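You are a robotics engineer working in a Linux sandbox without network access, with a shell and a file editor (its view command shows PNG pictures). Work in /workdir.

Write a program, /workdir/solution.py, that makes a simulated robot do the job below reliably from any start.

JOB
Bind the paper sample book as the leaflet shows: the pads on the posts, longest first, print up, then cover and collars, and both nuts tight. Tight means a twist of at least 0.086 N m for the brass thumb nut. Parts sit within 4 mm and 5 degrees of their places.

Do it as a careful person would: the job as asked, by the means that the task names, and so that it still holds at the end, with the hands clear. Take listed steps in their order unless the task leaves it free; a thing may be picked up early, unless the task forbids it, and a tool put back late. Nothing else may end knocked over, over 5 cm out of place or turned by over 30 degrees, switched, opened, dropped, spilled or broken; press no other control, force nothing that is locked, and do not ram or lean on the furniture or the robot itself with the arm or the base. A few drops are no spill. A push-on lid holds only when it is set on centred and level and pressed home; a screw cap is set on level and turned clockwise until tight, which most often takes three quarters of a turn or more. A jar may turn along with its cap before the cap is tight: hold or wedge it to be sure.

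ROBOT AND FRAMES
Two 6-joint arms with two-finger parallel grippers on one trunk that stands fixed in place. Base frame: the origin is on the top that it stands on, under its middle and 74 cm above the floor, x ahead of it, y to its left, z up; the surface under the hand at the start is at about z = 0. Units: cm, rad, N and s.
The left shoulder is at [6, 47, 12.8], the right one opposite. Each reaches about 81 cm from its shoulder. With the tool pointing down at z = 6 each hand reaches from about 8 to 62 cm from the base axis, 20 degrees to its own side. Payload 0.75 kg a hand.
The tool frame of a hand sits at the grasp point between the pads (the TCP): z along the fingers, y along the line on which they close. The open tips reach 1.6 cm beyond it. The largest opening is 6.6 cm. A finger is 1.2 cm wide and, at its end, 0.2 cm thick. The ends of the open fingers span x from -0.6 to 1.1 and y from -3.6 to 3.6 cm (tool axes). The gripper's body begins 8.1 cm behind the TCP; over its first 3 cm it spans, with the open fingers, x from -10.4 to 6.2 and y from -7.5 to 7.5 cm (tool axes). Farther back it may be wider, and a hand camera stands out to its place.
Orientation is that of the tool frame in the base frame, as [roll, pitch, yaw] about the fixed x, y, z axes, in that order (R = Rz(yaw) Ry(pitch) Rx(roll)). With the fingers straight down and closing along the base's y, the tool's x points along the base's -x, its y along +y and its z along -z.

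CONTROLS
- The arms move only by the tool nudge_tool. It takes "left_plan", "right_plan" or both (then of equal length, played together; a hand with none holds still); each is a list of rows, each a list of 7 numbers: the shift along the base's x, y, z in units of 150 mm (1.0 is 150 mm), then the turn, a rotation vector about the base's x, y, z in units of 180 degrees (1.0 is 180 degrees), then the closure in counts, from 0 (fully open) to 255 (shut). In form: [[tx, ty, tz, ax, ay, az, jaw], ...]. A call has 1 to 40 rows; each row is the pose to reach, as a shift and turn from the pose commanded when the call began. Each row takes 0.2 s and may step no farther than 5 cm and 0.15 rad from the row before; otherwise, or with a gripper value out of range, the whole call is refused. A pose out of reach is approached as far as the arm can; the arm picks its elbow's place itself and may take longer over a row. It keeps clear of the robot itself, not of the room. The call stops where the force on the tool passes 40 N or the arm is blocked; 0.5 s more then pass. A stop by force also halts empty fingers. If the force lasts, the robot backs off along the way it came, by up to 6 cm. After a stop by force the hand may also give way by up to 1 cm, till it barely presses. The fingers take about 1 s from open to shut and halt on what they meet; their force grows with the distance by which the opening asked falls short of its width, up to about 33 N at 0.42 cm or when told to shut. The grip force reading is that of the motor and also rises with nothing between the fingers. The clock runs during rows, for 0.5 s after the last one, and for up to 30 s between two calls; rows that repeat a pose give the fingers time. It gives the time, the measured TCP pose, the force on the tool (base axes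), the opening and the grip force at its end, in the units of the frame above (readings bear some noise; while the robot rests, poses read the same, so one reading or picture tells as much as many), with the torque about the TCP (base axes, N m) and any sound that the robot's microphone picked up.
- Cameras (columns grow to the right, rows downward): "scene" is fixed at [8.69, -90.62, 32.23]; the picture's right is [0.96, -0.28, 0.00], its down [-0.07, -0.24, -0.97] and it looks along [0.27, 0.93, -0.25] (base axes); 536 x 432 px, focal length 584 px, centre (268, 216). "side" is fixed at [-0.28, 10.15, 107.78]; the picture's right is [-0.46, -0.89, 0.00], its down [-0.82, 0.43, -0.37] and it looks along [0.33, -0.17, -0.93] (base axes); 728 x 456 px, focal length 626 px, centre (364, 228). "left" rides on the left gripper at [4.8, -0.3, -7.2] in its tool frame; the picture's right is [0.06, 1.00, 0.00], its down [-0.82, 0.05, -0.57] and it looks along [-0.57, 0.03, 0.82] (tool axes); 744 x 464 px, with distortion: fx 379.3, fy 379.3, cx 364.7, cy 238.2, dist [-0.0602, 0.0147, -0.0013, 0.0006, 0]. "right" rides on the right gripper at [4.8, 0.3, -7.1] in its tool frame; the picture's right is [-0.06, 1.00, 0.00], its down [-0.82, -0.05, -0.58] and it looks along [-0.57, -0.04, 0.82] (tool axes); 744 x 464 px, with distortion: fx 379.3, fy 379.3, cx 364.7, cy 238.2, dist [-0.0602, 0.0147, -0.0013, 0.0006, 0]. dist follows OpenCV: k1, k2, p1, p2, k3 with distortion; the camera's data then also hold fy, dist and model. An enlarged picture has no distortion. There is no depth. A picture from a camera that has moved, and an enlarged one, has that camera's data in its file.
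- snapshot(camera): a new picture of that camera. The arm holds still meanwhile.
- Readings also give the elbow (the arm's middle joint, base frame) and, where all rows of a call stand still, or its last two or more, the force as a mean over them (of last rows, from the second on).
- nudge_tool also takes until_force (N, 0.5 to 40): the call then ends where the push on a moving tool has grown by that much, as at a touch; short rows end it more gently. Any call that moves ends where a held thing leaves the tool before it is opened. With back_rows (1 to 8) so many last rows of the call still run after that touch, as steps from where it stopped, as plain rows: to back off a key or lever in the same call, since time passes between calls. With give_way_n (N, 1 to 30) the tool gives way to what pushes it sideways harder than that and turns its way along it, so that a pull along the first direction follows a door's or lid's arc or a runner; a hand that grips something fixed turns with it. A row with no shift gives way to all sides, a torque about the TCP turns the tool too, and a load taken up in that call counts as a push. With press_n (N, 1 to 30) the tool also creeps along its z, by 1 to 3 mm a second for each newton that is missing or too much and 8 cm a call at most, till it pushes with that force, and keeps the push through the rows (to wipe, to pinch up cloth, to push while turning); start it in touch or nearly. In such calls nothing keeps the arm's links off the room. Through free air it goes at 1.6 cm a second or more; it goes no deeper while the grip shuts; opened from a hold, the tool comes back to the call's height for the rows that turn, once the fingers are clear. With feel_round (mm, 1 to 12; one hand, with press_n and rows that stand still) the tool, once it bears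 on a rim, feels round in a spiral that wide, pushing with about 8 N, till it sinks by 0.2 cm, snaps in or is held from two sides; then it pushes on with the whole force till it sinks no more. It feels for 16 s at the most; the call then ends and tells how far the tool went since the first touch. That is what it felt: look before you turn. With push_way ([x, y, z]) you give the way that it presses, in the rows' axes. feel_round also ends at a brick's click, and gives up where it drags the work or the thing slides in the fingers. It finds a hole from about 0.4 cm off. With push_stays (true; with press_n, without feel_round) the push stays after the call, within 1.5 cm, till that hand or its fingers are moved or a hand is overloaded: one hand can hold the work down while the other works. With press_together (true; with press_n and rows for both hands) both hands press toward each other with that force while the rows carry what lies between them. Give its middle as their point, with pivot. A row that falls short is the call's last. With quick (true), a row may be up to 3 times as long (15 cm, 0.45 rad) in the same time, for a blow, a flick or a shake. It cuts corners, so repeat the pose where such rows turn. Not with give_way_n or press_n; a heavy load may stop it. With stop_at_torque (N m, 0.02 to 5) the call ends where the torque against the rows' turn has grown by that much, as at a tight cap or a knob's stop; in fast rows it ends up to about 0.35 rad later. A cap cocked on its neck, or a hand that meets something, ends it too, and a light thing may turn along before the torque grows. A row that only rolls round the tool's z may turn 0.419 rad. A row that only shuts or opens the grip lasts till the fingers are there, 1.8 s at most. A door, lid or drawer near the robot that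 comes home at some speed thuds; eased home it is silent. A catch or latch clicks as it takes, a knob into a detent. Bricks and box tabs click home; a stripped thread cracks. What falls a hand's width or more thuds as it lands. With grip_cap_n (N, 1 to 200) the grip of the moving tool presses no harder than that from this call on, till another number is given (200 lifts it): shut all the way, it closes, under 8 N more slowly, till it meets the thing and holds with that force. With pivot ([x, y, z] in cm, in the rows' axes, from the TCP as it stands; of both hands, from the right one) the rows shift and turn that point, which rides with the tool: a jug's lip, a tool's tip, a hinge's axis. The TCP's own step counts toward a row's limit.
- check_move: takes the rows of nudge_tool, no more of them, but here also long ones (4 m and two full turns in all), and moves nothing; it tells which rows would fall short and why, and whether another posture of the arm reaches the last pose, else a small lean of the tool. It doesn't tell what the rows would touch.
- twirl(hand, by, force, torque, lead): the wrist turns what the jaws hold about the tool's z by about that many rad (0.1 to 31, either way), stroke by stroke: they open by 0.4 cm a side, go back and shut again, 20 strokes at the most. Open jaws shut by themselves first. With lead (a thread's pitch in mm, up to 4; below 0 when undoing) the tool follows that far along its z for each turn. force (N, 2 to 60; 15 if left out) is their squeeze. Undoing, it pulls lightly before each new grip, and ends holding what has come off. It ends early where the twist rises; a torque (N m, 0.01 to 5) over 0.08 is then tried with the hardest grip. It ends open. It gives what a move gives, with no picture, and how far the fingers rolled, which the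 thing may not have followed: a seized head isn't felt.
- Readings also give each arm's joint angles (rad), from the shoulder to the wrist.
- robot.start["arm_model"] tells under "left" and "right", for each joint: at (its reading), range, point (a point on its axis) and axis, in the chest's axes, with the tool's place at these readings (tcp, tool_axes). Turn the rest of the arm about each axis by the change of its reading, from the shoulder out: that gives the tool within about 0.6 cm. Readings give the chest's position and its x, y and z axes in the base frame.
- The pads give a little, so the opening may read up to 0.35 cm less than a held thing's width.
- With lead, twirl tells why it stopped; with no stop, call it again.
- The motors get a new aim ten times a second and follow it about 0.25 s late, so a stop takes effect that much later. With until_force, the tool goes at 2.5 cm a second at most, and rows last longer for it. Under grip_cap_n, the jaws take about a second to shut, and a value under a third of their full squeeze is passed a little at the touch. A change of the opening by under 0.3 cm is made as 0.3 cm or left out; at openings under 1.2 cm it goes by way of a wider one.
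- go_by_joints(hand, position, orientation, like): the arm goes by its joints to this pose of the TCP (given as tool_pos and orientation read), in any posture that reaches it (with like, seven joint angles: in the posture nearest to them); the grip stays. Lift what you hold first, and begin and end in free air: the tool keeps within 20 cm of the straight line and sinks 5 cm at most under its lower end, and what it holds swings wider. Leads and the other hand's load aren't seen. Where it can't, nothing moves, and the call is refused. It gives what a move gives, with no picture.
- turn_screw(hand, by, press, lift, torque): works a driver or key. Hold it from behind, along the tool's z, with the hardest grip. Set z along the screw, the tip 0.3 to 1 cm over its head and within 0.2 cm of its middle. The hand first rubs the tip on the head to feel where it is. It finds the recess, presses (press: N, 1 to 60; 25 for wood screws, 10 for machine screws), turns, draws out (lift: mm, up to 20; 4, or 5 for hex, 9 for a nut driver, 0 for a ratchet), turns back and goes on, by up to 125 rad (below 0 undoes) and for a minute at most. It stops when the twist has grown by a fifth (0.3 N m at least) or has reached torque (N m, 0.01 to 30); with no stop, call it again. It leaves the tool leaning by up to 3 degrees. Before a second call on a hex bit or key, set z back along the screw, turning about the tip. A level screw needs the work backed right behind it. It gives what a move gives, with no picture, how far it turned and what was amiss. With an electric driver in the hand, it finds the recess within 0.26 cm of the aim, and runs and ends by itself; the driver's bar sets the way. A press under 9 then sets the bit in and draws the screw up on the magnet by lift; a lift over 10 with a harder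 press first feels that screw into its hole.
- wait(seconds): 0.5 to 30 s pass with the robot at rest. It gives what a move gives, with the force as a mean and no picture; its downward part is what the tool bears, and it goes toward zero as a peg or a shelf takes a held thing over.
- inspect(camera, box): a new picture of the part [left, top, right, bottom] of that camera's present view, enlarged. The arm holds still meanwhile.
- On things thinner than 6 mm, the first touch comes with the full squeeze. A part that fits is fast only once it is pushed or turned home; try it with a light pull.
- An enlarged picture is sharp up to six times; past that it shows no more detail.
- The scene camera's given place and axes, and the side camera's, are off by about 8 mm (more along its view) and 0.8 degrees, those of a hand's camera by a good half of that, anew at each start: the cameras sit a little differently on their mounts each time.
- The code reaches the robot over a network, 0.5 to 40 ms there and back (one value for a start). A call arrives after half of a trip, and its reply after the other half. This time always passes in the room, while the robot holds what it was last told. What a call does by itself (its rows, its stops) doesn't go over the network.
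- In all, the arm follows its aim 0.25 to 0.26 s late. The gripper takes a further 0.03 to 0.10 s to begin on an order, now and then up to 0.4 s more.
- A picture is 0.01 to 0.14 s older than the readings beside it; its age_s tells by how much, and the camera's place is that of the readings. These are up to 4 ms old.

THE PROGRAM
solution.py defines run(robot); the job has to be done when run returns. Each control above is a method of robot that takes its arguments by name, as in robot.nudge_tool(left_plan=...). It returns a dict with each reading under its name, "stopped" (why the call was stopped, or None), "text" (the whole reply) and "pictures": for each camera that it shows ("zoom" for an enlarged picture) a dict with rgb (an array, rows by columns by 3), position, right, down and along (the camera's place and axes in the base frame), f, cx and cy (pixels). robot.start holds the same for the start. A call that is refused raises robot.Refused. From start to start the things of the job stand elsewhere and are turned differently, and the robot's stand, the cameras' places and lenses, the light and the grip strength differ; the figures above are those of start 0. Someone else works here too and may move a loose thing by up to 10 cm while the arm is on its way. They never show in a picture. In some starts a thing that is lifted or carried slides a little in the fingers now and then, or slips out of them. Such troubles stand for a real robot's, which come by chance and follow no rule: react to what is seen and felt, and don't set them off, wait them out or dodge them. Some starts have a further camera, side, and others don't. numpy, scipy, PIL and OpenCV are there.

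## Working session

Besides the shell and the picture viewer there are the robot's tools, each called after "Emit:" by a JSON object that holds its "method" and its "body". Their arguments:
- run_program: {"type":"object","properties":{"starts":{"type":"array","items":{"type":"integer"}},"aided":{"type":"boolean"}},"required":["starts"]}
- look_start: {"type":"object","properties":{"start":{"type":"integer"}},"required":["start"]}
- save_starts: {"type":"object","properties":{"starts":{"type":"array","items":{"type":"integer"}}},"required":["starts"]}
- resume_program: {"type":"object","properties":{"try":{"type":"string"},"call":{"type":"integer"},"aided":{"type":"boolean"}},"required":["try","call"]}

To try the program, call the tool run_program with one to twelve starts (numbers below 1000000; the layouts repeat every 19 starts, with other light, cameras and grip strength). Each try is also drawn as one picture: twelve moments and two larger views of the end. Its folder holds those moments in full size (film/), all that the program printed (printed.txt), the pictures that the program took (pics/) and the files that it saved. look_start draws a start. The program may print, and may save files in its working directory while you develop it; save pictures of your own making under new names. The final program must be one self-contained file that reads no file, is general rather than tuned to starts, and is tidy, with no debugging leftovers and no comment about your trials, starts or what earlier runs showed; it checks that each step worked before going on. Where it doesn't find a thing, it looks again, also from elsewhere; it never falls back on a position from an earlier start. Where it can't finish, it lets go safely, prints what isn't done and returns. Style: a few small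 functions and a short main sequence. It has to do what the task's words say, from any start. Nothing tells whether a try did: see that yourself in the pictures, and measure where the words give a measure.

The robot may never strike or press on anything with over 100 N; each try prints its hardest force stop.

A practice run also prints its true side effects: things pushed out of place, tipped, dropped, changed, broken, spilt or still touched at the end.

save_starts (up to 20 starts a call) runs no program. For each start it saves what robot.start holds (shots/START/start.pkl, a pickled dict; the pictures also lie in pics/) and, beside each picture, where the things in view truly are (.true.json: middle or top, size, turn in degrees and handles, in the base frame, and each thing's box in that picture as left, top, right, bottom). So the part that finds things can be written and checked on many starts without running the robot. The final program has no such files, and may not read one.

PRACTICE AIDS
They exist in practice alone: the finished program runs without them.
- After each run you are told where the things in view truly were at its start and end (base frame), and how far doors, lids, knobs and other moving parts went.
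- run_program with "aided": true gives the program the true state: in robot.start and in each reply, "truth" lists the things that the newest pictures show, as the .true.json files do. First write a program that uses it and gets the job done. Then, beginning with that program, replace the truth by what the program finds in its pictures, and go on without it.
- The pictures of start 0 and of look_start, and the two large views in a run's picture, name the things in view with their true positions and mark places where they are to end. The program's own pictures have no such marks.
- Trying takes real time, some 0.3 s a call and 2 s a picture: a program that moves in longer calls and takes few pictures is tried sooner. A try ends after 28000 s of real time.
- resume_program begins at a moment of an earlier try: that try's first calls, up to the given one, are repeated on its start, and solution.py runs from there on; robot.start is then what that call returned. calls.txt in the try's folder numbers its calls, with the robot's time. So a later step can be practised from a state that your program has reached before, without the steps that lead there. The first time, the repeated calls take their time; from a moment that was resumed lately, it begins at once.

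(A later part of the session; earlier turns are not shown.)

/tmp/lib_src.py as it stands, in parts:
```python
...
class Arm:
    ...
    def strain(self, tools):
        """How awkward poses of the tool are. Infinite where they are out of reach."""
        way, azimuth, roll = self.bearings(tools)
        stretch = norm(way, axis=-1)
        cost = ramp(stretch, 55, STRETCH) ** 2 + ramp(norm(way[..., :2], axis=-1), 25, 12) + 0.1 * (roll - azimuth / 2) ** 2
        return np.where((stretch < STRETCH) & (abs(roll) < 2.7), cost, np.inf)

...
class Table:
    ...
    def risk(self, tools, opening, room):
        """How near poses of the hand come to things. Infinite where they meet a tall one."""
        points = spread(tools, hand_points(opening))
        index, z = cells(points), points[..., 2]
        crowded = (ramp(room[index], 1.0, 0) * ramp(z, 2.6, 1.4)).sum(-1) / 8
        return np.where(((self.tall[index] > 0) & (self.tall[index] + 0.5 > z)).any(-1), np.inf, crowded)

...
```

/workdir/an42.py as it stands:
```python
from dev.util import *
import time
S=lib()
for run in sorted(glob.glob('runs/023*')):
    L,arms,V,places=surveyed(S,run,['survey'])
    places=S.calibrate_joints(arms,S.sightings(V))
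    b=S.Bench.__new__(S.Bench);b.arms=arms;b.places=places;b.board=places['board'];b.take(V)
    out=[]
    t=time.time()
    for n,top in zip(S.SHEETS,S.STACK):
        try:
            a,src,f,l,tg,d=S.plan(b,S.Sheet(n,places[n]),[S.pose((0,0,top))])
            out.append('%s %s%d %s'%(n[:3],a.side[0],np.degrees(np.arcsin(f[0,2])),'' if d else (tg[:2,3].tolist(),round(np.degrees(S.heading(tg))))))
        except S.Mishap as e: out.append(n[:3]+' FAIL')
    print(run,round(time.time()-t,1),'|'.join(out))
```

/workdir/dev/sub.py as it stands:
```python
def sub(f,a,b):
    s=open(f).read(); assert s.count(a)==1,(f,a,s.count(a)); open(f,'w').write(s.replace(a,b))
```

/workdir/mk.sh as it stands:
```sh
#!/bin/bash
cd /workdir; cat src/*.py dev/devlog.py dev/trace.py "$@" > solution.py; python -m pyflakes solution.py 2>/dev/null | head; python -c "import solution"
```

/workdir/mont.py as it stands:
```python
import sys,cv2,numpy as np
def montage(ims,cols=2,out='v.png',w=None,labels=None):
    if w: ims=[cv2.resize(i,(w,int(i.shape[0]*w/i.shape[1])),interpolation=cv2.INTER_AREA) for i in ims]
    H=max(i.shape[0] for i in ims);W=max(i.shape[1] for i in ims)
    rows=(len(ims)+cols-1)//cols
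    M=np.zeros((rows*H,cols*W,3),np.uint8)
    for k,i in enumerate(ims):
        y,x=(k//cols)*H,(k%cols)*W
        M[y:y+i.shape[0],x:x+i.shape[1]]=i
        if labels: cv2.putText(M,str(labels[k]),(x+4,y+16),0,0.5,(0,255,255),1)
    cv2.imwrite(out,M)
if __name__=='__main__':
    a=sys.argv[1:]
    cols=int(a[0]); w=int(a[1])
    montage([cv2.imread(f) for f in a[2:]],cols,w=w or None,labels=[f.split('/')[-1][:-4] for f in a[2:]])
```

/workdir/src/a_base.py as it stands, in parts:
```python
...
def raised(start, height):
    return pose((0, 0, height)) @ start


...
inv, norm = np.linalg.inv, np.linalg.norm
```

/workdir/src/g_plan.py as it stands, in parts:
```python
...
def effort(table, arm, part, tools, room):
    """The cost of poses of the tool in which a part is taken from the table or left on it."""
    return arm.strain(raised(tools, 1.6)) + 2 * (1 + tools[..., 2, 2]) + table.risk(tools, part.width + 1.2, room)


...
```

```bash
cd /workdir; python - <<'E'
import sys; sys.path.insert(0,'dev')
from sub import sub
sub('src/g_plan.py',"    return arm.strain(raised(tools, 1.6)) + 2 * (1 + tools[..., 2, 2]) + table.risk(tools, part.width + 1.2, room)",
"    tilt = norm(tools[..., :2, 2], axis=-1)\n    return arm.strain(raised(tools, 1.6)) + 2 * tilt + table.risk(tools, part.width + 1.2, room)")
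E
./mk.sh; python an42.py
```

```text
runs/023_start57 0.1 bla r12 |pur l24 |blu l24 |tea r24 |gre l24 |yel r24 |ora r24 |red l24 |pin l24 |cov l24 
runs/023_start58 1.4 bla r0 ([14.0, 4.0], -60)|pur l0 |blu l0 |tea r0 ([12.0, 6.0], -60)|gre l0 |yel l0 |ora r0 ([12.0, 6.0], -60)|red l0 |pin l0 |cov l12 
runs/023_start60 0.9 bla r0 ([13.0, 9.0], -60)|pur l0 |blu l0 |tea l24 |gre l0 |yel l0 |ora r0 ([12.0, 8.0], -60)|red l0 |pin l0 |cov l0 
runs/023_start61 2.9 bla r0 |pur l0 ([18.0, 2.0], -45)|blu l0 ([18.0, 2.0], -45)|tea r0 |gre l0 ([18.0, 2.0], -45)|yel r0 |ora r0 |red r12 |pin l0 ([19.0, 3.0], 0)|cov l0 ([19.0, 3.0], 0)
```

Emit:
{"method": "run_program", "body": {"starts": [57,58,60,61,62,63,64,65]}}

```text
start 57: the program ran to its end; ended at 700 s after 446 calls; force stops 0; side effects: none; picture: runs/024_start57/film.png
truly, at the start (base frame, cm): black sample pad middle [32.1, -36.9, 1.7], turned -86.0 degrees; purple sample pad middle [35.9, 43.1, 1.7], turned -106.0 degrees; blue sample pad middle [31.2, 26.6, 1.7], turned -106.0 degrees; teal sample pad middle [30.9, -19.7, 1.7], turned -86.0 degrees; green sample pad middle [33.5, 34.9, 1.7], turned -106.0 degrees; yellow sample pad middle [30.3, -11.2, 1.7], turned -86.0 degrees; orange sample pad middle [31.5, -28.3, 1.7], turned -86.0 degrees; red sample pad middle [28.8, 18.3, 1.7], turned -106.0 degrees; pink sample pad middle [46.6, 23.0, 1.7], turned -90.0 degrees; leather cover middle [46.7, 14.4, 1.7], turned -90.0 degrees; steel collar middle [46.6, -6.0, 0.3], turned -32.0 degrees; steel collar middle [15.8, -6.3, 0.3], turned -169.0 degrees; brass thumb nut middle [50.4, -6.5, 0.6], turned -52.0 degrees; brass thumb nut middle [41.0, -45.2, 0.6], turned -133.0 degrees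; back board middle [31.3, 0.0, 4.4], turned -90.0 degrees; card stock pack middle [66.0, -45.0, 6.3], turned -87.0 degrees
truly, at the end (base frame, cm): black sample pad middle [31.6, -0.1, 1.3], turned -89.0 degrees; purple sample pad middle [32.5, -0.1, 1.9], turned -89.0 degrees; blue sample pad middle [33.2, -0.1, 2.5], turned -89.0 degrees; teal sample pad middle [33.9, -0.1, 3.1], turned -89.0 degrees; green sample pad middle [34.7, 0.0, 3.7], turned -89.0 degrees; yellow sample pad middle [35.4, 0.0, 4.3], turned -89.0 degrees; orange sample pad middle [36.2, 0.0, 4.9], turned -89.0 degrees; red sample pad middle [36.9, 0.1, 5.5], turned -89.0 degrees; pink sample pad middle [37.6, 0.1, 6.1], turned -90.0 degrees; leather cover middle [38.4, 0.1, 6.6], turned -91.0 degrees; steel collar middle [46.6, -6.0, 0.3], turned -32.0 degrees; steel collar middle [40.4, -1.8, 7.2], turned 171.0 degrees; brass thumb nut middle [50.4, -6.5, 0.6], turned -52.0 degrees; brass thumb nut middle [41.0, -45.2, 0.6], turned -133.0 degrees; ribbed rest middle [32.3, 30.7, 0.7], turned -106.0 degrees; ribbed rest middle [46.6, 18.7, 0.7], turned -90.0 degrees
[286] pink pad: stopped in row 5 (left hand): the held thing left the tool; the c
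[428] collar: it is not where it was seen
[433] collar: it is not where it was seen
stuck

start 58: the program ran to its end; ended at 1222 s after 723 calls; force stops 0; side effects: none; picture: runs/024_start58/film.png
truly, at the start (base frame, cm): black sample pad middle [20.7, -28.1, 1.7], turned -97.0 degrees; purple sample pad middle [32.0, 50.0, 1.7], turned -90.0 degrees; blue sample pad middle [32.1, 32.8, 1.7], turned -90.0 degrees; teal sample pad middle [22.6, -11.1, 1.7], turned -97.0 degrees; green sample pad middle [32.0, 41.4, 1.7], turned -90.0 degrees; yellow sample pad middle [23.6, -2.5, 1.7], turned -97.0 degrees; orange sample pad middle [21.6, -19.6, 1.7], turned -97.0 degrees; red sample pad middle [32.2, 24.2, 1.7], turned -90.0 degrees; pink sample pad middle [48.6, 35.0, 1.7], turned -88.0 degrees; leather cover middle [48.9, 26.4, 1.7], turned -88.0 degrees; steel collar middle [33.7, 17.2, 0.3], turned -4.0 degrees; steel collar middle [34.2, -6.7, 0.3], turned -125.0 degrees; brass thumb nut middle [49.0, 13.4, 0.6], turned 18.0 degrees; brass thumb nut middle [43.6, -26.0, 0.6], turned 104.0 degrees; back board middle [31.3, 10.0, 4.4], turned -90.0 degrees; ribbed rest middle [22.1, -15.3, 0.7], turned -97.0 degrees
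truly, at the end (base frame, cm): black sample pad middle [31.7, 10.0, 1.3], turned -90.0 degrees; purple sample pad middle [32.5, 10.0, 1.9], turned -90.0 degrees; blue sample pad middle [33.2, 10.0, 2.5], turned -90.0 degrees; teal sample pad middle [34.0, 10.1, 3.1], turned -91.0 degrees; green sample pad middle [34.7, 10.1, 3.7], turned -91.0 degrees; yellow sample pad middle [35.5, 10.0, 4.3], turned -90.0 degrees; orange sample pad middle [36.2, 10.0, 4.9], turned -90.0 degrees; red sample pad middle [37.0, 10.0, 5.5], turned -90.0 degrees; pink sample pad middle [37.7, 10.1, 6.1], turned -91.0 degrees; leather cover middle [38.4, 10.1, 6.6], turned -92.0 degrees; steel collar middle [40.5, 8.1, 7.2], turned 66.0 degrees; steel collar middle [40.5, 11.8, 7.2], turned -71.0 degrees; brass thumb nut middle [40.5, 8.2, 8.0], turned 142.0 degrees; brass thumb nut middle [40.5, 11.8, 8.0], turned 164.0 degrees; ribbed rest middle [32.1, 37.1, 0.7], turned -90.0 degrees; ribbed rest middle [48.8, 30.7, 0.7], turned -88.0 degrees
[469] collar: it is not where it was seen
[723] The book is bound.

start 60: the program ran to its end; ended at 1195 s after 688 calls; force stops 0; side effects: none; picture: runs/024_start60/film.png
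truly, at the start (base frame, cm): black sample pad middle [23.2, -26.9, 1.7], turned -87.0 degrees; purple sample pad middle [35.5, 52.9, 1.7], turned -108.0 degrees; blue sample pad middle [30.1, 36.5, 1.7], turned -108.0 degrees; teal sample pad middle [22.3, -9.7, 1.7], turned -87.0 degrees; green sample pad middle [32.8, 44.7, 1.7], turned -108.0 degrees; yellow sample pad middle [21.9, -1.1, 1.7], turned -87.0 degrees; orange sample pad middle [22.7, -18.3, 1.7], turned -87.0 degrees; red sample pad middle [27.5, 28.3, 1.7], turned -108.0 degrees; pink sample pad middle [49.1, 32.5, 1.7], turned -98.0 degrees; leather cover middle [47.9, 24.0, 1.7], turned -98.0 degrees; steel collar middle [22.2, 19.7, 0.3], turned 120.0 degrees; steel collar middle [39.2, -30.7, 0.3], turned 83.0 degrees; brass thumb nut middle [39.3, -8.9, 0.6], turned 8.0 degrees; brass thumb nut middle [47.4, 5.6, 0.6], turned -34.0 degrees; back board middle [31.3, 10.0, 4.4], turned -90.0 degrees; ribbed rest middle [22.5, -14.0, 0.7], turned -87.0 degrees
truly, at the end (base frame, cm): black sample pad middle [31.7, 10.0, 1.3], turned -90.0 degrees; purple sample pad middle [32.5, 10.0, 1.9], turned -90.0 degrees; blue sample pad middle [33.2, 10.0, 2.5], turned -90.0 degrees; teal sample pad middle [34.0, 10.1, 3.1], turned -90.0 degrees; green sample pad middle [34.8, 10.1, 3.7], turned -90.0 degrees; yellow sample pad middle [35.5, 10.0, 4.3], turned -89.0 degrees; orange sample pad middle [36.2, 10.0, 4.9], turned -89.0 degrees; red sample pad middle [37.0, 10.0, 5.5], turned -89.0 degrees; pink sample pad middle [37.7, 10.0, 6.1], turned -89.0 degrees; leather cover middle [38.4, 10.0, 6.6], turned -90.0 degrees; steel collar middle [40.5, 11.9, 7.2], turned 152.0 degrees; steel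 collar middle [40.5, 8.2, 7.2], turned 110.0 degrees; brass thumb nut middle [40.5, 11.8, 8.1], turned 101.0 degrees; brass thumb nut middle [40.5, 8.2, 8.0], turned -97.0 degrees; ribbed rest middle [31.5, 40.6, 0.7], turned -108.0 degrees; ribbed rest middle [48.5, 28.2, 0.7], turned -98.0 degrees
[688] The book is bound.

start 61: the program ran to its end; ended at 1253 s after 712 calls; force stops 0; side effects: none; picture: runs/024_start61/film.png
truly, at the start (base frame, cm): black sample pad middle [30.4, -48.9, 1.7], turned -93.0 degrees; purple sample pad middle [24.5, 30.8, 1.7], turned -81.0 degrees; blue sample pad middle [27.3, 13.8, 1.7], turned -81.0 degrees; teal sample pad middle [31.3, -31.7, 1.7], turned -93.0 degrees; green sample pad middle [25.9, 22.3, 1.7], turned -81.0 degrees; yellow sample pad middle [31.7, -23.1, 1.7], turned -93.0 degrees; orange sample pad middle [30.8, -40.3, 1.7], turned -93.0 degrees; red sample pad middle [28.7, 5.4, 1.7], turned -81.0 degrees; pink sample pad middle [47.5, 22.4, 1.7], turned -126.0 degrees; leather cover middle [42.4, 15.5, 1.7], turned -126.0 degrees; steel collar middle [50.5, -53.9, 0.3], turned -6.0 degrees; steel collar middle [43.7, -1.2, 0.3], turned -132.0 degrees; brass thumb nut middle [21.2, -22.5, 0.6], turned 53.0 degrees; brass thumb nut middle [40.5, -38.4, 0.6], turned -167.0 degrees; ribbed rest middle [31.1, -36.0, 0.7], turned -93.0 degrees; peg board middle [47.0, -32.0, 0.7], turned -90.0 degrees
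truly, at the end (base frame, cm): black sample pad middle [31.8, -10.0, 1.3], turned -90.0 degrees; purple sample pad middle [32.5, -10.0, 1.9], turned -90.0 degrees; blue sample pad middle [33.3, -10.0, 2.5], turned -90.0 degrees; teal sample pad middle [34.0, -10.0, 3.1], turned -90.0 degrees; green sample pad middle [34.8, -9.9, 3.7], turned -90.0 degrees; yellow sample pad middle [35.5, -9.9, 4.3], turned -90.0 degrees; orange sample pad middle [36.2, -9.9, 4.9], turned -91.0 degrees; red sample pad middle [37.0, -9.9, 5.5], turned -90.0 degrees; pink sample pad middle [37.7, -9.9, 6.1], turned -91.0 degrees; leather cover middle [38.5, -9.9, 6.7], turned -91.0 degrees; steel collar middle [40.5, -8.2, 7.2], turned -11.0 degrees; steel collar middle [40.6, -11.8, 7.2], turned -120.0 degrees; brass thumb nut middle [40.5, -11.8, 8.1], turned -9.0 degrees; brass thumb nut middle [40.5, -8.2, 8.1], turned 109.0 degrees; ribbed rest middle [31.1, -36.0, 0.7], turned -93.0 degrees; peg board middle [47.0, -32.0, 0.7], turned -90.0 degrees
[712] The book is bound.

start 62: the program ran to its end; ended at 773 s after 504 calls; force stops 0; side effects: none; picture: runs/024_start62/film.png
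truly, at the start (base frame, cm): black sample pad middle [27.6, -28.5, 1.7], turned -79.0 degrees; purple sample pad middle [28.6, 52.0, 1.7], turned -91.0 degrees; blue sample pad middle [28.2, 34.8, 1.7], turned -91.0 degrees; teal sample pad middle [24.3, -11.6, 1.7], turned -79.0 degrees; green sample pad middle [28.4, 43.4, 1.7], turned -91.0 degrees; yellow sample pad middle [22.7, -3.2, 1.7], turned -79.0 degrees; orange sample pad middle [25.9, -20.1, 1.7], turned -79.0 degrees; red sample pad middle [27.9, 26.2, 1.7], turned -91.0 degrees; pink sample pad middle [45.5, 31.4, 1.7], turned -100.0 degrees; leather cover middle [44.0, 23.0, 1.7], turned -100.0 degrees; steel collar middle [54.8, -16.3, 0.3], turned 153.0 degrees; steel collar middle [45.9, -35.0, 0.3], turned -146.0 degrees; brass thumb nut middle [48.7, 13.7, 0.6], turned -32.0 degrees; brass thumb nut middle [50.8, -23.9, 0.6], turned 81.0 degrees; back board middle [31.3, 10.0, 4.4], turned -90.0 degrees; peg board middle [47.0, -12.0, 0.7], turned -90.0 degrees
truly, at the end (base frame, cm): black sample pad middle [31.7, 10.0, 1.3], turned -90.0 degrees; purple sample pad middle [32.5, 10.0, 1.9], turned -90.0 degrees; blue sample pad middle [33.2, 10.0, 2.5], turned -90.0 degrees; teal sample pad middle [33.9, 10.0, 3.1], turned -90.0 degrees; green sample pad middle [34.7, 10.0, 3.7], turned -90.0 degrees; yellow sample pad middle [35.5, 10.0, 4.3], turned -90.0 degrees; orange sample pad middle [36.2, 10.0, 4.9], turned -90.0 degrees; red sample pad middle [37.0, 10.1, 5.5], turned -91.0 degrees; pink sample pad middle [37.6, 10.1, 6.1], turned -91.0 degrees; leather cover middle [38.4, 10.1, 6.6], turned -91.0 degrees; steel collar middle [54.8, -16.3, 0.3], turned 153.0 degrees;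 steel collar middle [40.5, 8.3, 7.2], turned -112.0 degrees; brass thumb nut middle [48.7, 13.7, 0.6], turned -32.0 degrees; brass thumb nut middle [50.8, -23.9, 0.6], turned 81.0 degrees; ribbed rest middle [28.3, 39.1, 0.7], turned -91.0 degrees; ribbed rest middle [44.8, 27.2, 0.7], turned -100.0 degrees
[484] collar: it is not where it was seen
[491] collar: it is not where it was seen
stuck

start 63: the program ran to its end; ended at 1228 s after 701 calls; force stops 0; side effects: none; picture: runs/024_start63/film.png
truly, at the start (base frame, cm): black sample pad middle [29.2, -27.1, 1.7], turned -65.0 degrees; purple sample pad middle [28.5, 50.5, 1.7], turned -97.0 degrees; blue sample pad middle [26.5, 33.4, 1.7], turned -97.0 degrees; teal sample pad middle [21.9, -11.5, 1.7], turned -65.0 degrees; green sample pad middle [27.5, 41.9, 1.7], turned -97.0 degrees; yellow sample pad middle [18.3, -3.7, 1.7], turned -65.0 degrees; orange sample pad middle [25.5, -19.3, 1.7], turned -65.0 degrees; red sample pad middle [25.4, 24.9, 1.7], turned -97.0 degrees; pink sample pad middle [44.9, 27.9, 1.7], turned -57.0 degrees; leather cover middle [49.6, 20.7, 1.7], turned -57.0 degrees; steel collar middle [38.6, -10.6, 0.3], turned 171.0 degrees; steel collar middle [38.6, -0.1, 0.3], turned 6.0 degrees; brass thumb nut middle [48.7, 7.9, 0.6], turned -162.0 degrees; brass thumb nut middle [49.1, -10.1, 1.4], turned -40.0 degrees; back board middle [31.3, 10.0, 4.4], turned -90.0 degrees; ribbed rest middle [23.7, -15.4, 0.7], turned -65.0 degrees
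truly, at the end (base frame, cm): black sample pad middle [31.7, 10.1, 1.3], turned -90.0 degrees; purple sample pad middle [32.5, 10.1, 1.9], turned -90.0 degrees; blue sample pad middle [33.2, 10.1, 2.5], turned -90.0 degrees; teal sample pad middle [34.0, 10.0, 3.1], turned -90.0 degrees; green sample pad middle [34.7, 10.0, 3.7], turned -90.0 degrees; yellow sample pad middle [35.5, 10.1, 4.3], turned -90.0 degrees; orange sample pad middle [36.3, 10.2, 4.9], turned -91.0 degrees; red sample pad middle [37.0, 10.1, 5.5], turned -90.0 degrees; pink sample pad middle [37.7, 10.1, 6.1], turned -90.0 degrees; leather cover middle [38.5, 10.1, 6.6], turned -91.0 degrees; steel collar middle [40.5, 8.3, 7.1], turned -129.0 degrees; steel collar middle [40.5, 11.9, 7.1], turned 18.0 degrees; brass thumb nut middle [40.5, 11.8, 8.0], turned 141.0 degrees; brass thumb nut middle [40.5, 8.2, 8.0], turned -124.0 degrees; ribbed rest middle [26.9, 37.7, 0.7], turned -97.0 degrees; ribbed rest middle [23.7, -15.4, 0.7], turned -65.0 degrees
[450] collar: it does not sit well in the fingers
[599] nut: it does not sit well in the fingers
[701] The book is bound.

start 64: the program ran to its end; ended at 1291 s after 747 calls; force stops 0; side effects: none; picture: runs/024_start64/film.png
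truly, at the start (base frame, cm): black sample pad middle [28.2, -51.6, 1.7], turned -98.0 degrees; purple sample pad middle [15.2, 29.8, 1.7], turned -76.0 degrees; blue sample pad middle [19.2, 13.1, 1.7], turned -76.0 degrees; teal sample pad middle [30.5, -34.5, 1.7], turned -98.0 degrees; green sample pad middle [17.2, 21.5, 1.7], turned -76.0 degrees; yellow sample pad middle [31.6, -26.0, 1.7], turned -98.0 degrees; orange sample pad middle [29.3, -43.0, 1.7], turned -98.0 degrees; red sample pad middle [21.2, 4.7, 1.7], turned -76.0 degrees; pink sample pad middle [44.9, 16.8, 1.7], turned -107.0 degrees; leather cover middle [42.3, 8.6, 1.7], turned -107.0 degrees; steel collar middle [21.1, -25.4, 0.3], turned -178.0 degrees; steel collar middle [52.8, -28.7, 0.3], turned 144.0 degrees; brass thumb nut middle [41.3, -26.3, 0.6], turned -142.0 degrees; brass thumb nut middle [51.8, -23.5, 0.6], turned -60.0 degrees; back board middle [31.3, -10.0, 4.4], turned -90.0 degrees; ribbed rest middle [29.9, -38.8, 0.7], turned -98.0 degrees
truly, at the end (base frame, cm): black sample pad middle [31.7, -10.0, 1.3], turned -90.0 degrees; purple sample pad middle [32.5, -10.0, 1.9], turned -90.0 degrees; blue sample pad middle [33.2, -10.0, 2.5], turned -90.0 degrees; teal sample pad middle [34.0, -10.0, 3.1], turned -90.0 degrees; green sample pad middle [34.8, -10.0, 3.7], turned -90.0 degrees; yellow sample pad middle [35.5, -10.0, 4.3], turned -90.0 degrees; orange sample pad middle [36.2, -10.0, 4.9], turned -90.0 degrees; red sample pad middle [37.0, -10.0, 5.5], turned -90.0 degrees; pink sample pad middle [37.8, -10.0, 6.1], turned -90.0 degrees; leather cover middle [38.5, -10.0, 6.6], turned -90.0 degrees; steel collar middle [40.6, -11.8, 7.2], turned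 157.0 degrees; steel collar middle [40.6, -8.2, 7.2], turned 124.0 degrees; brass thumb nut middle [40.5, -11.8, 8.0], turned -176.0 degrees; brass thumb nut middle [40.5, -8.2, 8.0], turned 66.0 degrees; ribbed rest middle [30.1, -38.6, 0.7], turned -98.0 degrees; peg board middle [47.0, -32.0, 0.7], turned -90.0 degrees
[489] collar: it does not sit well in the fingers
[544] nut: it does not sit well in the fingers
[747] The book is bound.

start 65: the program ran to its end; ended at 948 s after 603 calls; force stops 0; side effects: none; picture: runs/024_start65/film.png
truly, at the start (base frame, cm): black sample pad middle [26.2, -52.3, 1.7], turned -103.0 degrees; purple sample pad middle [27.2, 29.2, 1.7], turned -89.0 degrees; blue sample pad middle [27.5, 12.0, 1.7], turned -89.0 degrees; teal sample pad middle [30.0, -35.5, 1.7], turned -103.0 degrees; green sample pad middle [27.3, 20.6, 1.7], turned -89.0 degrees; yellow sample pad middle [31.9, -27.1, 1.7], turned -103.0 degrees; orange sample pad middle [28.1, -43.9, 1.7], turned -103.0 degrees; red sample pad middle [27.6, 3.4, 1.7], turned -89.0 degrees; pink sample pad middle [47.4, 16.0, 1.7], turned -114.0 degrees; leather cover middle [43.9, 8.1, 1.7], turned -114.0 degrees; steel collar middle [55.2, -40.3, 0.3], turned 179.0 degrees; steel collar middle [35.0, -2.2, 0.3], turned -100.0 degrees; brass thumb nut middle [40.9, -37.3, 0.6], turned 61.0 degrees; brass thumb nut middle [40.2, -18.0, 0.6], turned -42.0 degrees; reply card pack middle [67.0, 35.0, 4.5], turned -83.0 degrees; ribbed rest middle [29.1, -39.7, 0.7], turned -103.0 degrees
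truly, at the end (base frame, cm): black sample pad middle [31.6, -10.2, 1.3], turned -89.0 degrees; purple sample pad middle [32.4, -10.2, 1.9], turned -89.0 degrees; blue sample pad middle [33.1, -10.2, 2.5], turned -89.0 degrees; teal sample pad middle [33.9, -10.2, 3.1], turned -89.0 degrees; green sample pad middle [34.7, -10.2, 3.7], turned -89.0 degrees; yellow sample pad middle [35.4, -10.1, 4.3], turned -89.0 degrees; orange sample pad middle [36.2, -10.0, 4.9], turned -90.0 degrees; red sample pad middle [36.9, -10.2, 5.5], turned -89.0 degrees; pink sample pad middle [37.6, -10.1, 6.1], turned -89.0 degrees; leather cover middle [25.2, -3.7, 1.0], turned -91.0 degrees; steel collar middle [55.2, -40.3, 0.3], turned 179.0 degrees; steel collar middle [35.0, -2.2, 0.3], turned -100.0 degrees; brass thumb nut middle [40.9, -37.3, 0.6], turned 61.0 degrees; brass thumb nut middle [40.2, -18.0, 0.6], turned -42.0 degrees; ribbed rest middle [29.2, -39.7, 0.7], turned -103.0 degrees; peg board middle [47.0, -32.0, 0.7], turned -90.0 degrees
[54] black pad: it is nowhere to be seen
[470] cover: stopped in row 7 (right hand): the held thing left the tool; the com
[499] cover: no hand can get at it
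[525] cover: no hand can get at it
stuck
```

```bash
cd /workdir; for s in 58 60 61 63 64; do echo == $s; grep -E "twist|STOP" runs/024_start$s/trace.txt | awk '{if($2=="twist") printf "%s ", $3; else printf "STOP "}'; echo; grep -c "roll -2" runs/024_start$s/trace.txt; done; awk -F'[][]' '$2>=640' runs/024_start60/trace.txt | cut -c1-120 | head -60
```

```text
== 58
0.035 0.031 STOP 0.104 STOP 0.132 0.025 0.033 STOP 0.121 
14
== 60
0.032 0.042 STOP 0.132 0.024 0.028 STOP 0.13 
14
== 61
STOP 0.132 STOP STOP 0.175 
14
== 63
0.04 STOP 0.114 STOP 0.153 0.012 STOP 0.139 
14
== 64
0.03 0.03 STOP 0.127 0.026 0.028 STOP 0.143 
14
[640]   grip 255 1.36 [40.21  8.03  9.67]
[641]   roll -2.68 [40.25  7.96  9.57] [3.3, -4.9, 7.8] [0.27, 0.11, 0.03] 
[643]   fit ok 0.93 [-2.7  1.  -0.5] [ 0.  0. -0.] at [40.    8.23  8.44]
[644]   roll 2.68 [40.43  7.98  8.84] [4.5, -3.9, 0.2] [0.02, 0.02, -0.03] 
[646]   grip 255 1.36 [40.2   7.97  9.52]
[647]   roll -2.69 [40.29  7.99  9.43] [4.5, -6.6, 7.1] [0.31, 0.09, 0.05] 
[649]   fit ok 0.92 [-2.5  0.5 -1. ] [-0.  0.  0.] at [40.02  8.18  8.34]
[650]   roll 2.69 [40.44  7.98  8.56] [6.8, -7.1, 1.7] [0.04, 0.14, -0.02] 
[653]   grip 255 1.41 [40.13  8.15  9.59]
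[654]   roll -2.69 [40.09  8.1   9.53] [5.1, -6.3, 3.6] [0.13, 0.02, 0.02] 
[660]   twist 0.024 q5 -2.90
[662]   fit ok 0.90 [-2.3  1.1 -0.7] [-0.  0. -0.] at [40.03  8.24  8.26]
[663]   roll 2.69 [40.05  8.23  9.45] [-2.1, 1.7, -1.8] [-0.14, -0.04, 0.0] 
[665]   grip 255 1.36 [40.16  8.06  9.54]
[666]   roll -2.69 [40.17  8.08  9.49] [2.8, -4.4, 6.1] [0.19, -0.06, 0.08] 
[672]   twist 0.028 q5 -2.90
[674]   fit ok 0.97 [-2.4  0.9 -0.8] [ 0.  0. -0.] at [40.02  8.22  8.19]
[675]   roll 2.69 [40.34  8.1   8.97] [5.0, -7.3, 1.2] [0.06, 0.14, 0.02] 
[678]   grip 255 1.34 [40.13  8.11  9.3 ]
[679]   roll 0.56 [40.13  8.15  9.32] [2.7, -2.4, 0.9] [0.14, 0.11, -0.07] STOP
[685]   twist 0.13 q5 0.37
[688] PRINT The book is bound.
```

View /workdir/runs/024_start60/film.png

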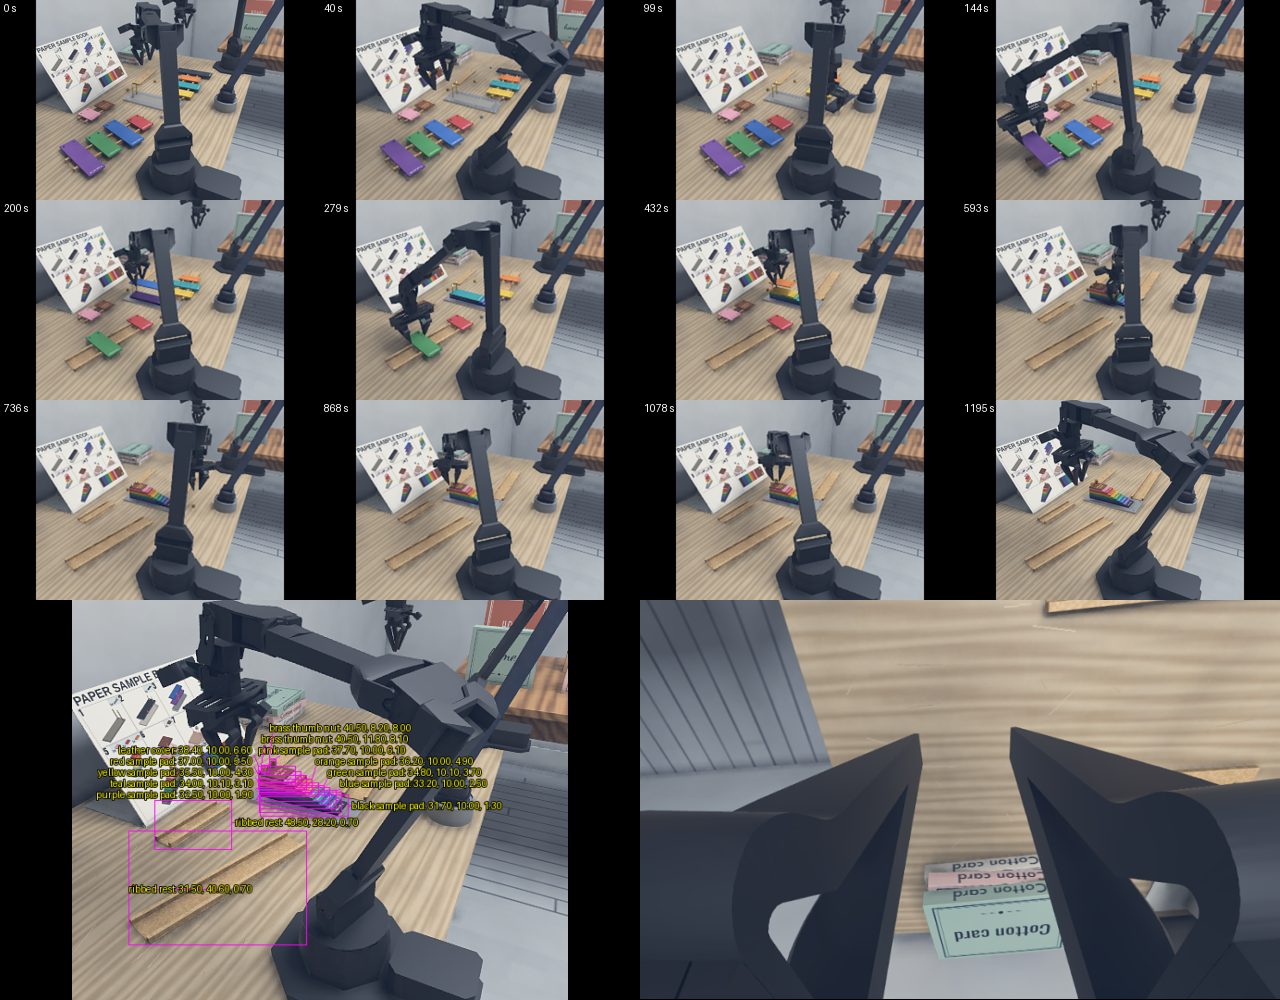

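```bash
cd /workdir; for s in 57 62; do tail -22 runs/024_start$s/trace.txt | grep -v PRINT | cut -c1-120; ls runs/024_start$s/*none*; done; python mont.py 3 500 $(ls runs/024_start57/*none* | head -3) $(ls runs/024_start62/*none* | head -3)
```

```text
[414]   sink [40.49 -1.91 10.48] [-1.0, -0.3, 1.5]
[415]   sink [40.45 -2.    9.97] [0.1, 0.5, 3.5]
[416]   sink [40.47 -2.05  9.35] [-3.0, -5.2, 1.7]
[417]   held ok 0.72 [ 0.3  0.  -0. ] [ 0.  0. -0.] at [40.71 -1.93  7.96]
[418]   press [-0.5 -0.8 -2.1] [-0.3  0.1 -0.1] [1.3, 1.6, 8.9]
[423]   fit ok 0.89 [-1.3 -0.1  0.3] [-0.  0. -0.] at [40.68 -1.91  7.42]
[423] STATE 423
[423] PLAN collar left from [-8.5  7.5  0.3] -135.0 tilt 12.0 to [40.7  1.6  7.2] -15.0 True
[428]   examine none
[428] PLAN collar left from [-7.  17.2  0.3] -45.0 tilt 12.0 to [40.7  1.6  7.2] -15.0 True
[433]   examine none
[433] PLAN collar left from [32.5 65.   0.3] 0.0 tilt 12.0 to [40.7  1.6  7.2] -15.0 True
[438]   examine none
[438] PLAN collar left from [11.8 65.   0.3] 0.0 tilt 12.0 to [40.7  1.6  7.2] -15.0 True
[441]   examine none
[441] PLAN collar right from [ 36.5 -65.2   0.3] 0.0 tilt 24.0 to [40.7  1.6  7.2] 15.0 True
[446]   examine none
runs/024_start57/d0428_collar_none.jpg
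runs/024_start57/d0433_collar_none.jpg
runs/024_start57/d0438_collar_none.jpg
runs/024_start57/d0441_collar_none.jpg
runs/024_start57/d0446_collar_none.jpg
[471]   sink [39.71  8.18 10.45] [0.5, 1.4, 1.9]
[472]   sink [39.64  8.1   9.59] [-1.9, -3.1, 0.7]
[473]   held ok 0.71 [-0.1 -0.   0. ] [-0.1  0.1  0. ] at [39.82  8.13  8.1 ]
[475]   press [ 0.7  1.  -1.5] [ 0.1  0.3 -0.2] [-7.8, -14.2, -2.0]
[479]   fit ok 0.69 [-0.2  0.2 -0.6] [ 0.  0. -0.] at [39.86  8.29  7.53]
[479] STATE 479
[479] PLAN collar right from [ 54.2 -16.    0.3] 120.0 tilt 0.0 to [12.   6.   0.3] 45.0 False
[482]   examine0 ok 1.00 [ 1.2 -3.6  3.8] [0. 0. 0.] at [ 54.62 -16.11   0.68]
[484]   fit BAD 0.10 [ -2.2   4.7 -10. ] [-0. -0.  0.] at [ 54.4  -15.64  -0.32]
[484] PLAN collar left from [-8.5  4.   0.3] -180.0 tilt 12.0 to [39.9 12.   7.2] -0.0 True
[491]   examine none
[491] PLAN collar left from [-8.   9.5  0.3] -120.0 tilt 0.0 to [39.9 12.   7.2] -0.0 True
[494]   examine none
[494] PLAN collar left from [-8.2  7.2  0.3] -45.0 tilt 24.0 to [39.9 12.   7.2] -0.0 True
[499]   examine none
[499] PLAN collar right from [ 34.2 -66.5   0.3] -60.0 tilt 0.0 to [12.   6.   0.3] 45.0 False
[504]   examine none
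runs/024_start62/d0491_collar_none.jpg
runs/024_start62/d0494_collar_none.jpg
runs/024_start62/d0499_collar_none.jpg
runs/024_start62/d0504_collar_none.jpg
```

View /workdir/v.png

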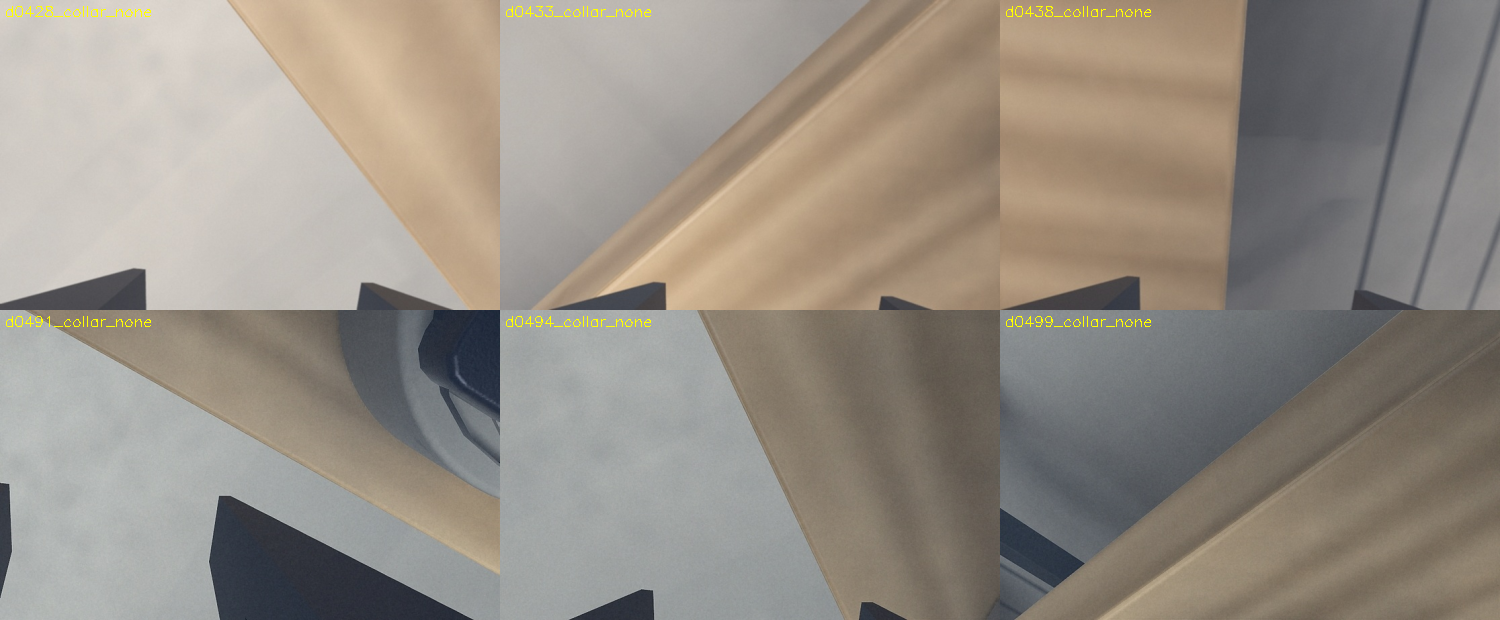

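```bash
cd /workdir; grep -h -B3 -E "BAD" runs/024_start{58,62,63,64}/trace.txt | cut -c1-120; python mont.py 3 560 runs/024_start62/d0484* runs/024_start63/d0450* runs/024_start63/d0599* runs/024_start64/d0489* runs/024_start64/d0544* runs/024_start58/d0469*; cat dev/layouts.py | head -30
```

```text
[59]   grip 255 5.5 [13.11  5.65  1.79]
[61]   held ok 0.89 [ 0.3 -0.4 -0.1] [-0.1  0.  -0.1] at [14.06  3.9   4.4 ]
[64]   held ok 0.96 [-0.1 -0.   0.1] [ 0.2 -0.5  0.1] at [37.08 10.34 10.26]
[64]   posts BAD 0.74 [ 1.4 -0.5  0.3] [-0.   0.   0.3] at [41.17 10.59  1.03]
--
[90]   grip 255 5.5 [38.18 50.55  2.88]
[92]   held ok 0.98 [-0.6 -0.2 -0.2] [-0.1  0.2 -0.2] at [40.06 50.52  5.76]
[95]   held ok 1.00 [ 0.1  0.  -0.1] [-0.  -0.3 -0. ] at [37.15 10.72 10.18]
[95]   posts BAD 0.55 [ 2.2 -0.  -2.5] [ 0.   0.  -0.1] at [41.38 10.61  0.82]
--
[122]   grip 255 5.5 [37.76 33.34  2.78]
[124]   held ok 1.00 [ 0.2 -0.3 -0.1] [0.1 0.2 0.1] at [39.83 33.4   5.78]
[127]   held ok 1.00 [-0.  0.  0.] [ 0.  -0.2  0.1] at [36.9  10.67  9.95]
[127]   posts BAD 0.63 [ 2.5 -0.4 -2. ] [ 0.   0.  -0.1] at [41.34 10.62  0.88]
--
[210]   grip 255 5.48 [35.99 41.86  3.03]
[212]   held ok 1.00 [ 0.  -0.6 -0.2] [-0.2  0.1 -0.5] at [38.09 41.99  5.7 ]
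[215]   held ok 0.94 [-0.1 -0.   0.1] [ 0.2 -0.4  0.1] at [37.16 10.6   9.97]
[215]   posts BAD 0.56 [ 1.9 -0.1 -2. ] [ 0.   0.  -0.1] at [41.39 10.56  0.87]
--
[242]   grip 255 5.48 [27.48 -2.53  3.07]
[244]   held ok 1.00 [ 0.2 -0.6 -0.3] [-0.2  0.2 -0.2] at [29.53 -2.81  5.74]
[247]   held ok 0.94 [-0.  0. -0.] [-0.2 -0.5 -0.1] at [37.23 10.3  10.69]
[247]   posts BAD 0.60 [ 0.   0.  -0.1] [-0.   0.   0.1] at [41.2  10.58  1.04]
--
[297]   grip 255 5.5 [10.94  7.87  1.79]
[299]   held ok 0.87 [-1.5 -0.7  0.2] [-0.1 -0.1 -0.7] at [12.01  6.09  4.42]
[302]   held ok 0.94 [-0.1  0.   0. ] [-0.  -0.3  0.1] at [37.03 10.43 10.12]
[302]   posts BAD 0.48 [-3.8  1.   2.9] [-0.  -0.   0.1] at [40.81 10.7   1.35]
--
[324]   grip 255 5.48 [34.2  24.64  2.9 ]
[326]   held ok 1.00 [-0.1 -0.3 -0.1] [-0.2  0.2 -0. ] at [36.32 24.75  5.78]
[329]   held ok 0.96 [-0.1  0.   0.1] [ 0.2 -0.4  0.1] at [37.09 10.65 10.08]
[329]   posts BAD 0.55 [ 2.2 -0.7 -2.2] [ 0.  0. -0.] at [41.33 10.61  0.85]
--
[354]   grip 255 5.48 [49.6  35.45  2.86]
[356]   held ok 1.00 [ 0.  -1.8  0.3] [ 0.1  0.1 -0.4] at [51.79 35.54  5.71]
[360]   held ok 0.98 [ 0.   0.  -0.1] [-0.2 -0.2 -0. ] at [37.02 10.49 10.11]
[360]   posts BAD 0.76 [ 0.1 -0.8 -0.1] [-0.   0.   0.1] at [41.12 10.58  1.05]
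--
[392]   grip 255 5.48 [49.35 26.99  2.78]
[394]   held ok 1.00 [-0.  -0.  -0.1] [0.  0.2 0. ] at [51.58 27.16  5.78]
[398]   held ok 0.90 [-0.1 -0.  -3.1] [0.1 0.5 0.2] at [37.01 10.4   9.99]
[398]   posts BAD 0.56 [ 4.7 -0.2 -4.3] [ 0.   0.  -0.1] at [41.6  10.58  0.63]
--
[240]   grip 255 5.49 [25.19 -2.46  3.19]
[242]   held ok 1.00 [ 0.2 -0.2  0.5] [ 0.   0.2 -0. ] at [27.13 -2.02  5.8 ]
[245]   held ok 0.88 [-0.1 -0.   0.1] [-0.1 -0.4 -0.1] at [35.85 10.09 10.59]
[245]   posts BAD 0.65 [-0.3  0.4 -0.1] [ 0.   0.  -0.2] at [39.97 10.14  1.07]
--
[293]   grip 255 5.49 [10.33 10.59  1.88]
[295]   held ok 0.84 [1.2 0.4 0.4] [-0.2 -0.   0.8] at [11.16  8.86  4.53]
[298]   held ok 0.92 [-0.1  0.   0. ] [ 0.  -0.5  0.1] at [35.76  9.87 10.37]
[298]   posts BAD 0.73 [ 0.2  0.2 -0.3] [-0.   0.   0.1] at [40.02 10.15  1.04]
--
[329]   grip 255 5.49 [29.2  26.31  2.98]
[331]   held ok 1.00 [0.1 1.2 0.2] [-0.  -0.   0.5] at [31.2  26.34  5.78]
[334]   held ok 0.93 [-0.  0.  0.] [ 0.2 -0.4  0.1] at [35.83 10.01 10.2 ]
[334]   posts BAD 0.74 [ 0.2 -0.3 -0.1] [-0.   0.   0.1] at [40.03 10.14  1.06]
--
[364]   grip 255 5.49 [45.87 31.34  2.68]
[366]   held ok 1.00 [0.  0.8 0.4] [ 0.  -0.2  0.2] at [48.05 30.94  5.61]
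[370]   held ok 0.97 [ 0.1  0.  -0.2] [0.  0.1 0. ] at [35.75 10.04 10.21]
[370]   posts BAD 0.75 [0.  0.4 0.4] [ 0.  0. -1.] at [40.   10.18  1.08]
--
[448]   grip 255 1.29 [ 45.4  -35.07   1.99]
[450]   held ok 0.82 [ 0.4 -1.2  0.8] [-0.2  0.3 -0. ] at [ 45.81 -35.     4.74]
[453]   held ok 0.81 [-0.  -0.1  0. ] [-0.2 -0.   0. ] at [40.26  8.75 10.1 ]
[453]   posts BAD 0.95 [-0.2 -0.6  4.4] [-0.  -0.  -0.3] at [39.85 10.09  1.44]
[456]   held ok 0.81 [ 0.2  0.2 -0.1] [-0.7  0.7 -0. ] at [39.08  9.15 10.34]
[456]   posts BAD 1.00 [-1.  -1.2  4.7] [-0. -0. -0.] at [39.76 10.04  1.47]
--
[479] STATE 479
[479] PLAN collar right from [ 54.2 -16.    0.3] 120.0 tilt 0.0 to [12.   6.   0.3] 45.0 False
[482]   examine0 ok 1.00 [ 1.2 -3.6  3.8] [0. 0. 0.] at [ 54.62 -16.11   0.68]
[484]   fit BAD 0.10 [ -2.2   4.7 -10. ] [-0. -0.  0.] at [ 54.4  -15.64  -0.32]
--
[445]   fit ok 1.00 [ 0.2 -0.2 -0.1] [ 0. -0. -0.] at [ 39.05 -10.38   0.36]
[447]   press [ 1.4 -0.8 -1.1] [-0.3 -0.3  0. ] [1.1, -0.9, 7.8]
[448]   grip 255 1.39 [ 39.08 -10.43   2.09]
[450]   held BAD 0.29 [-1.2  1.5  0.2] [-4.   0.1  0. ] at [ 39.02 -10.46   4.72]
--
[594]   fit ok 0.83 [-0.1 -0.2  0.7] [0. 0. 0.] at [ 49.44 -10.04   1.4 ]
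[596]   press [-0.1  0.1 -0.9] [-0.2  0.2 -0.1] [0.9, 2.9, 7.9]
[597]   grip 255 1.43 [49.4  -9.99  2.35]
[599]   held BAD 0.11 [-0.2 -4.   8.3] [-0.   0.1  0. ] at [ 49.54 -10.55   5.98]
--
[484]   fit ok 1.00 [ 0.3  0.1 -0.5] [-0.  0. -0.] at [ 52.5  -28.68   0.27]
[486]   press [ 1.6 -0.1 -0. ] [-0.2 -0.6  0. ] [-2.5, -0.2, 11.2]
[487]   grip 255 1.38 [ 52.55 -28.57   1.92]
[489]   held BAD 0.29 [-1.4  1.  -0.6] [ 2.8 -3.8 -0. ] at [ 52.73 -28.45   4.42]
--
[536]   fit ok 1.00 [0.2 0.4 0.8] [-0.  0.  0.] at [ 41.09 -26.14   0.66]
[541]   press [-1.1  0.8 -0.4] [-0.2  0.1 -0.2] [1.0, 0.0, 8.9]
[542]   grip 255 1.42 [ 40.99 -25.93   1.64]
[544]   held BAD 0.48 [ 0.6  2.1 -1. ] [-0.  -0.1 -0. ] at [ 41.31 -25.83   4.76]
import json,glob,pickle,numpy as np,os
def things(s):
    T={}
    for f in sorted(glob.glob(f'/workdir/shots/{s}/pics/*.true.json')):
        for t in json.load(open(f))['things']:
            T[(t['name'],tuple(t['centre']))]=t
    return list(T.values())
def all_layouts():
    out={}
    for d in sorted(glob.glob('/workdir/shots/*'),key=lambda d:int(os.path.basename(d))):
        s=int(os.path.basename(d)); out.setdefault(s%19,{})[s]=things(s)
    return out
```

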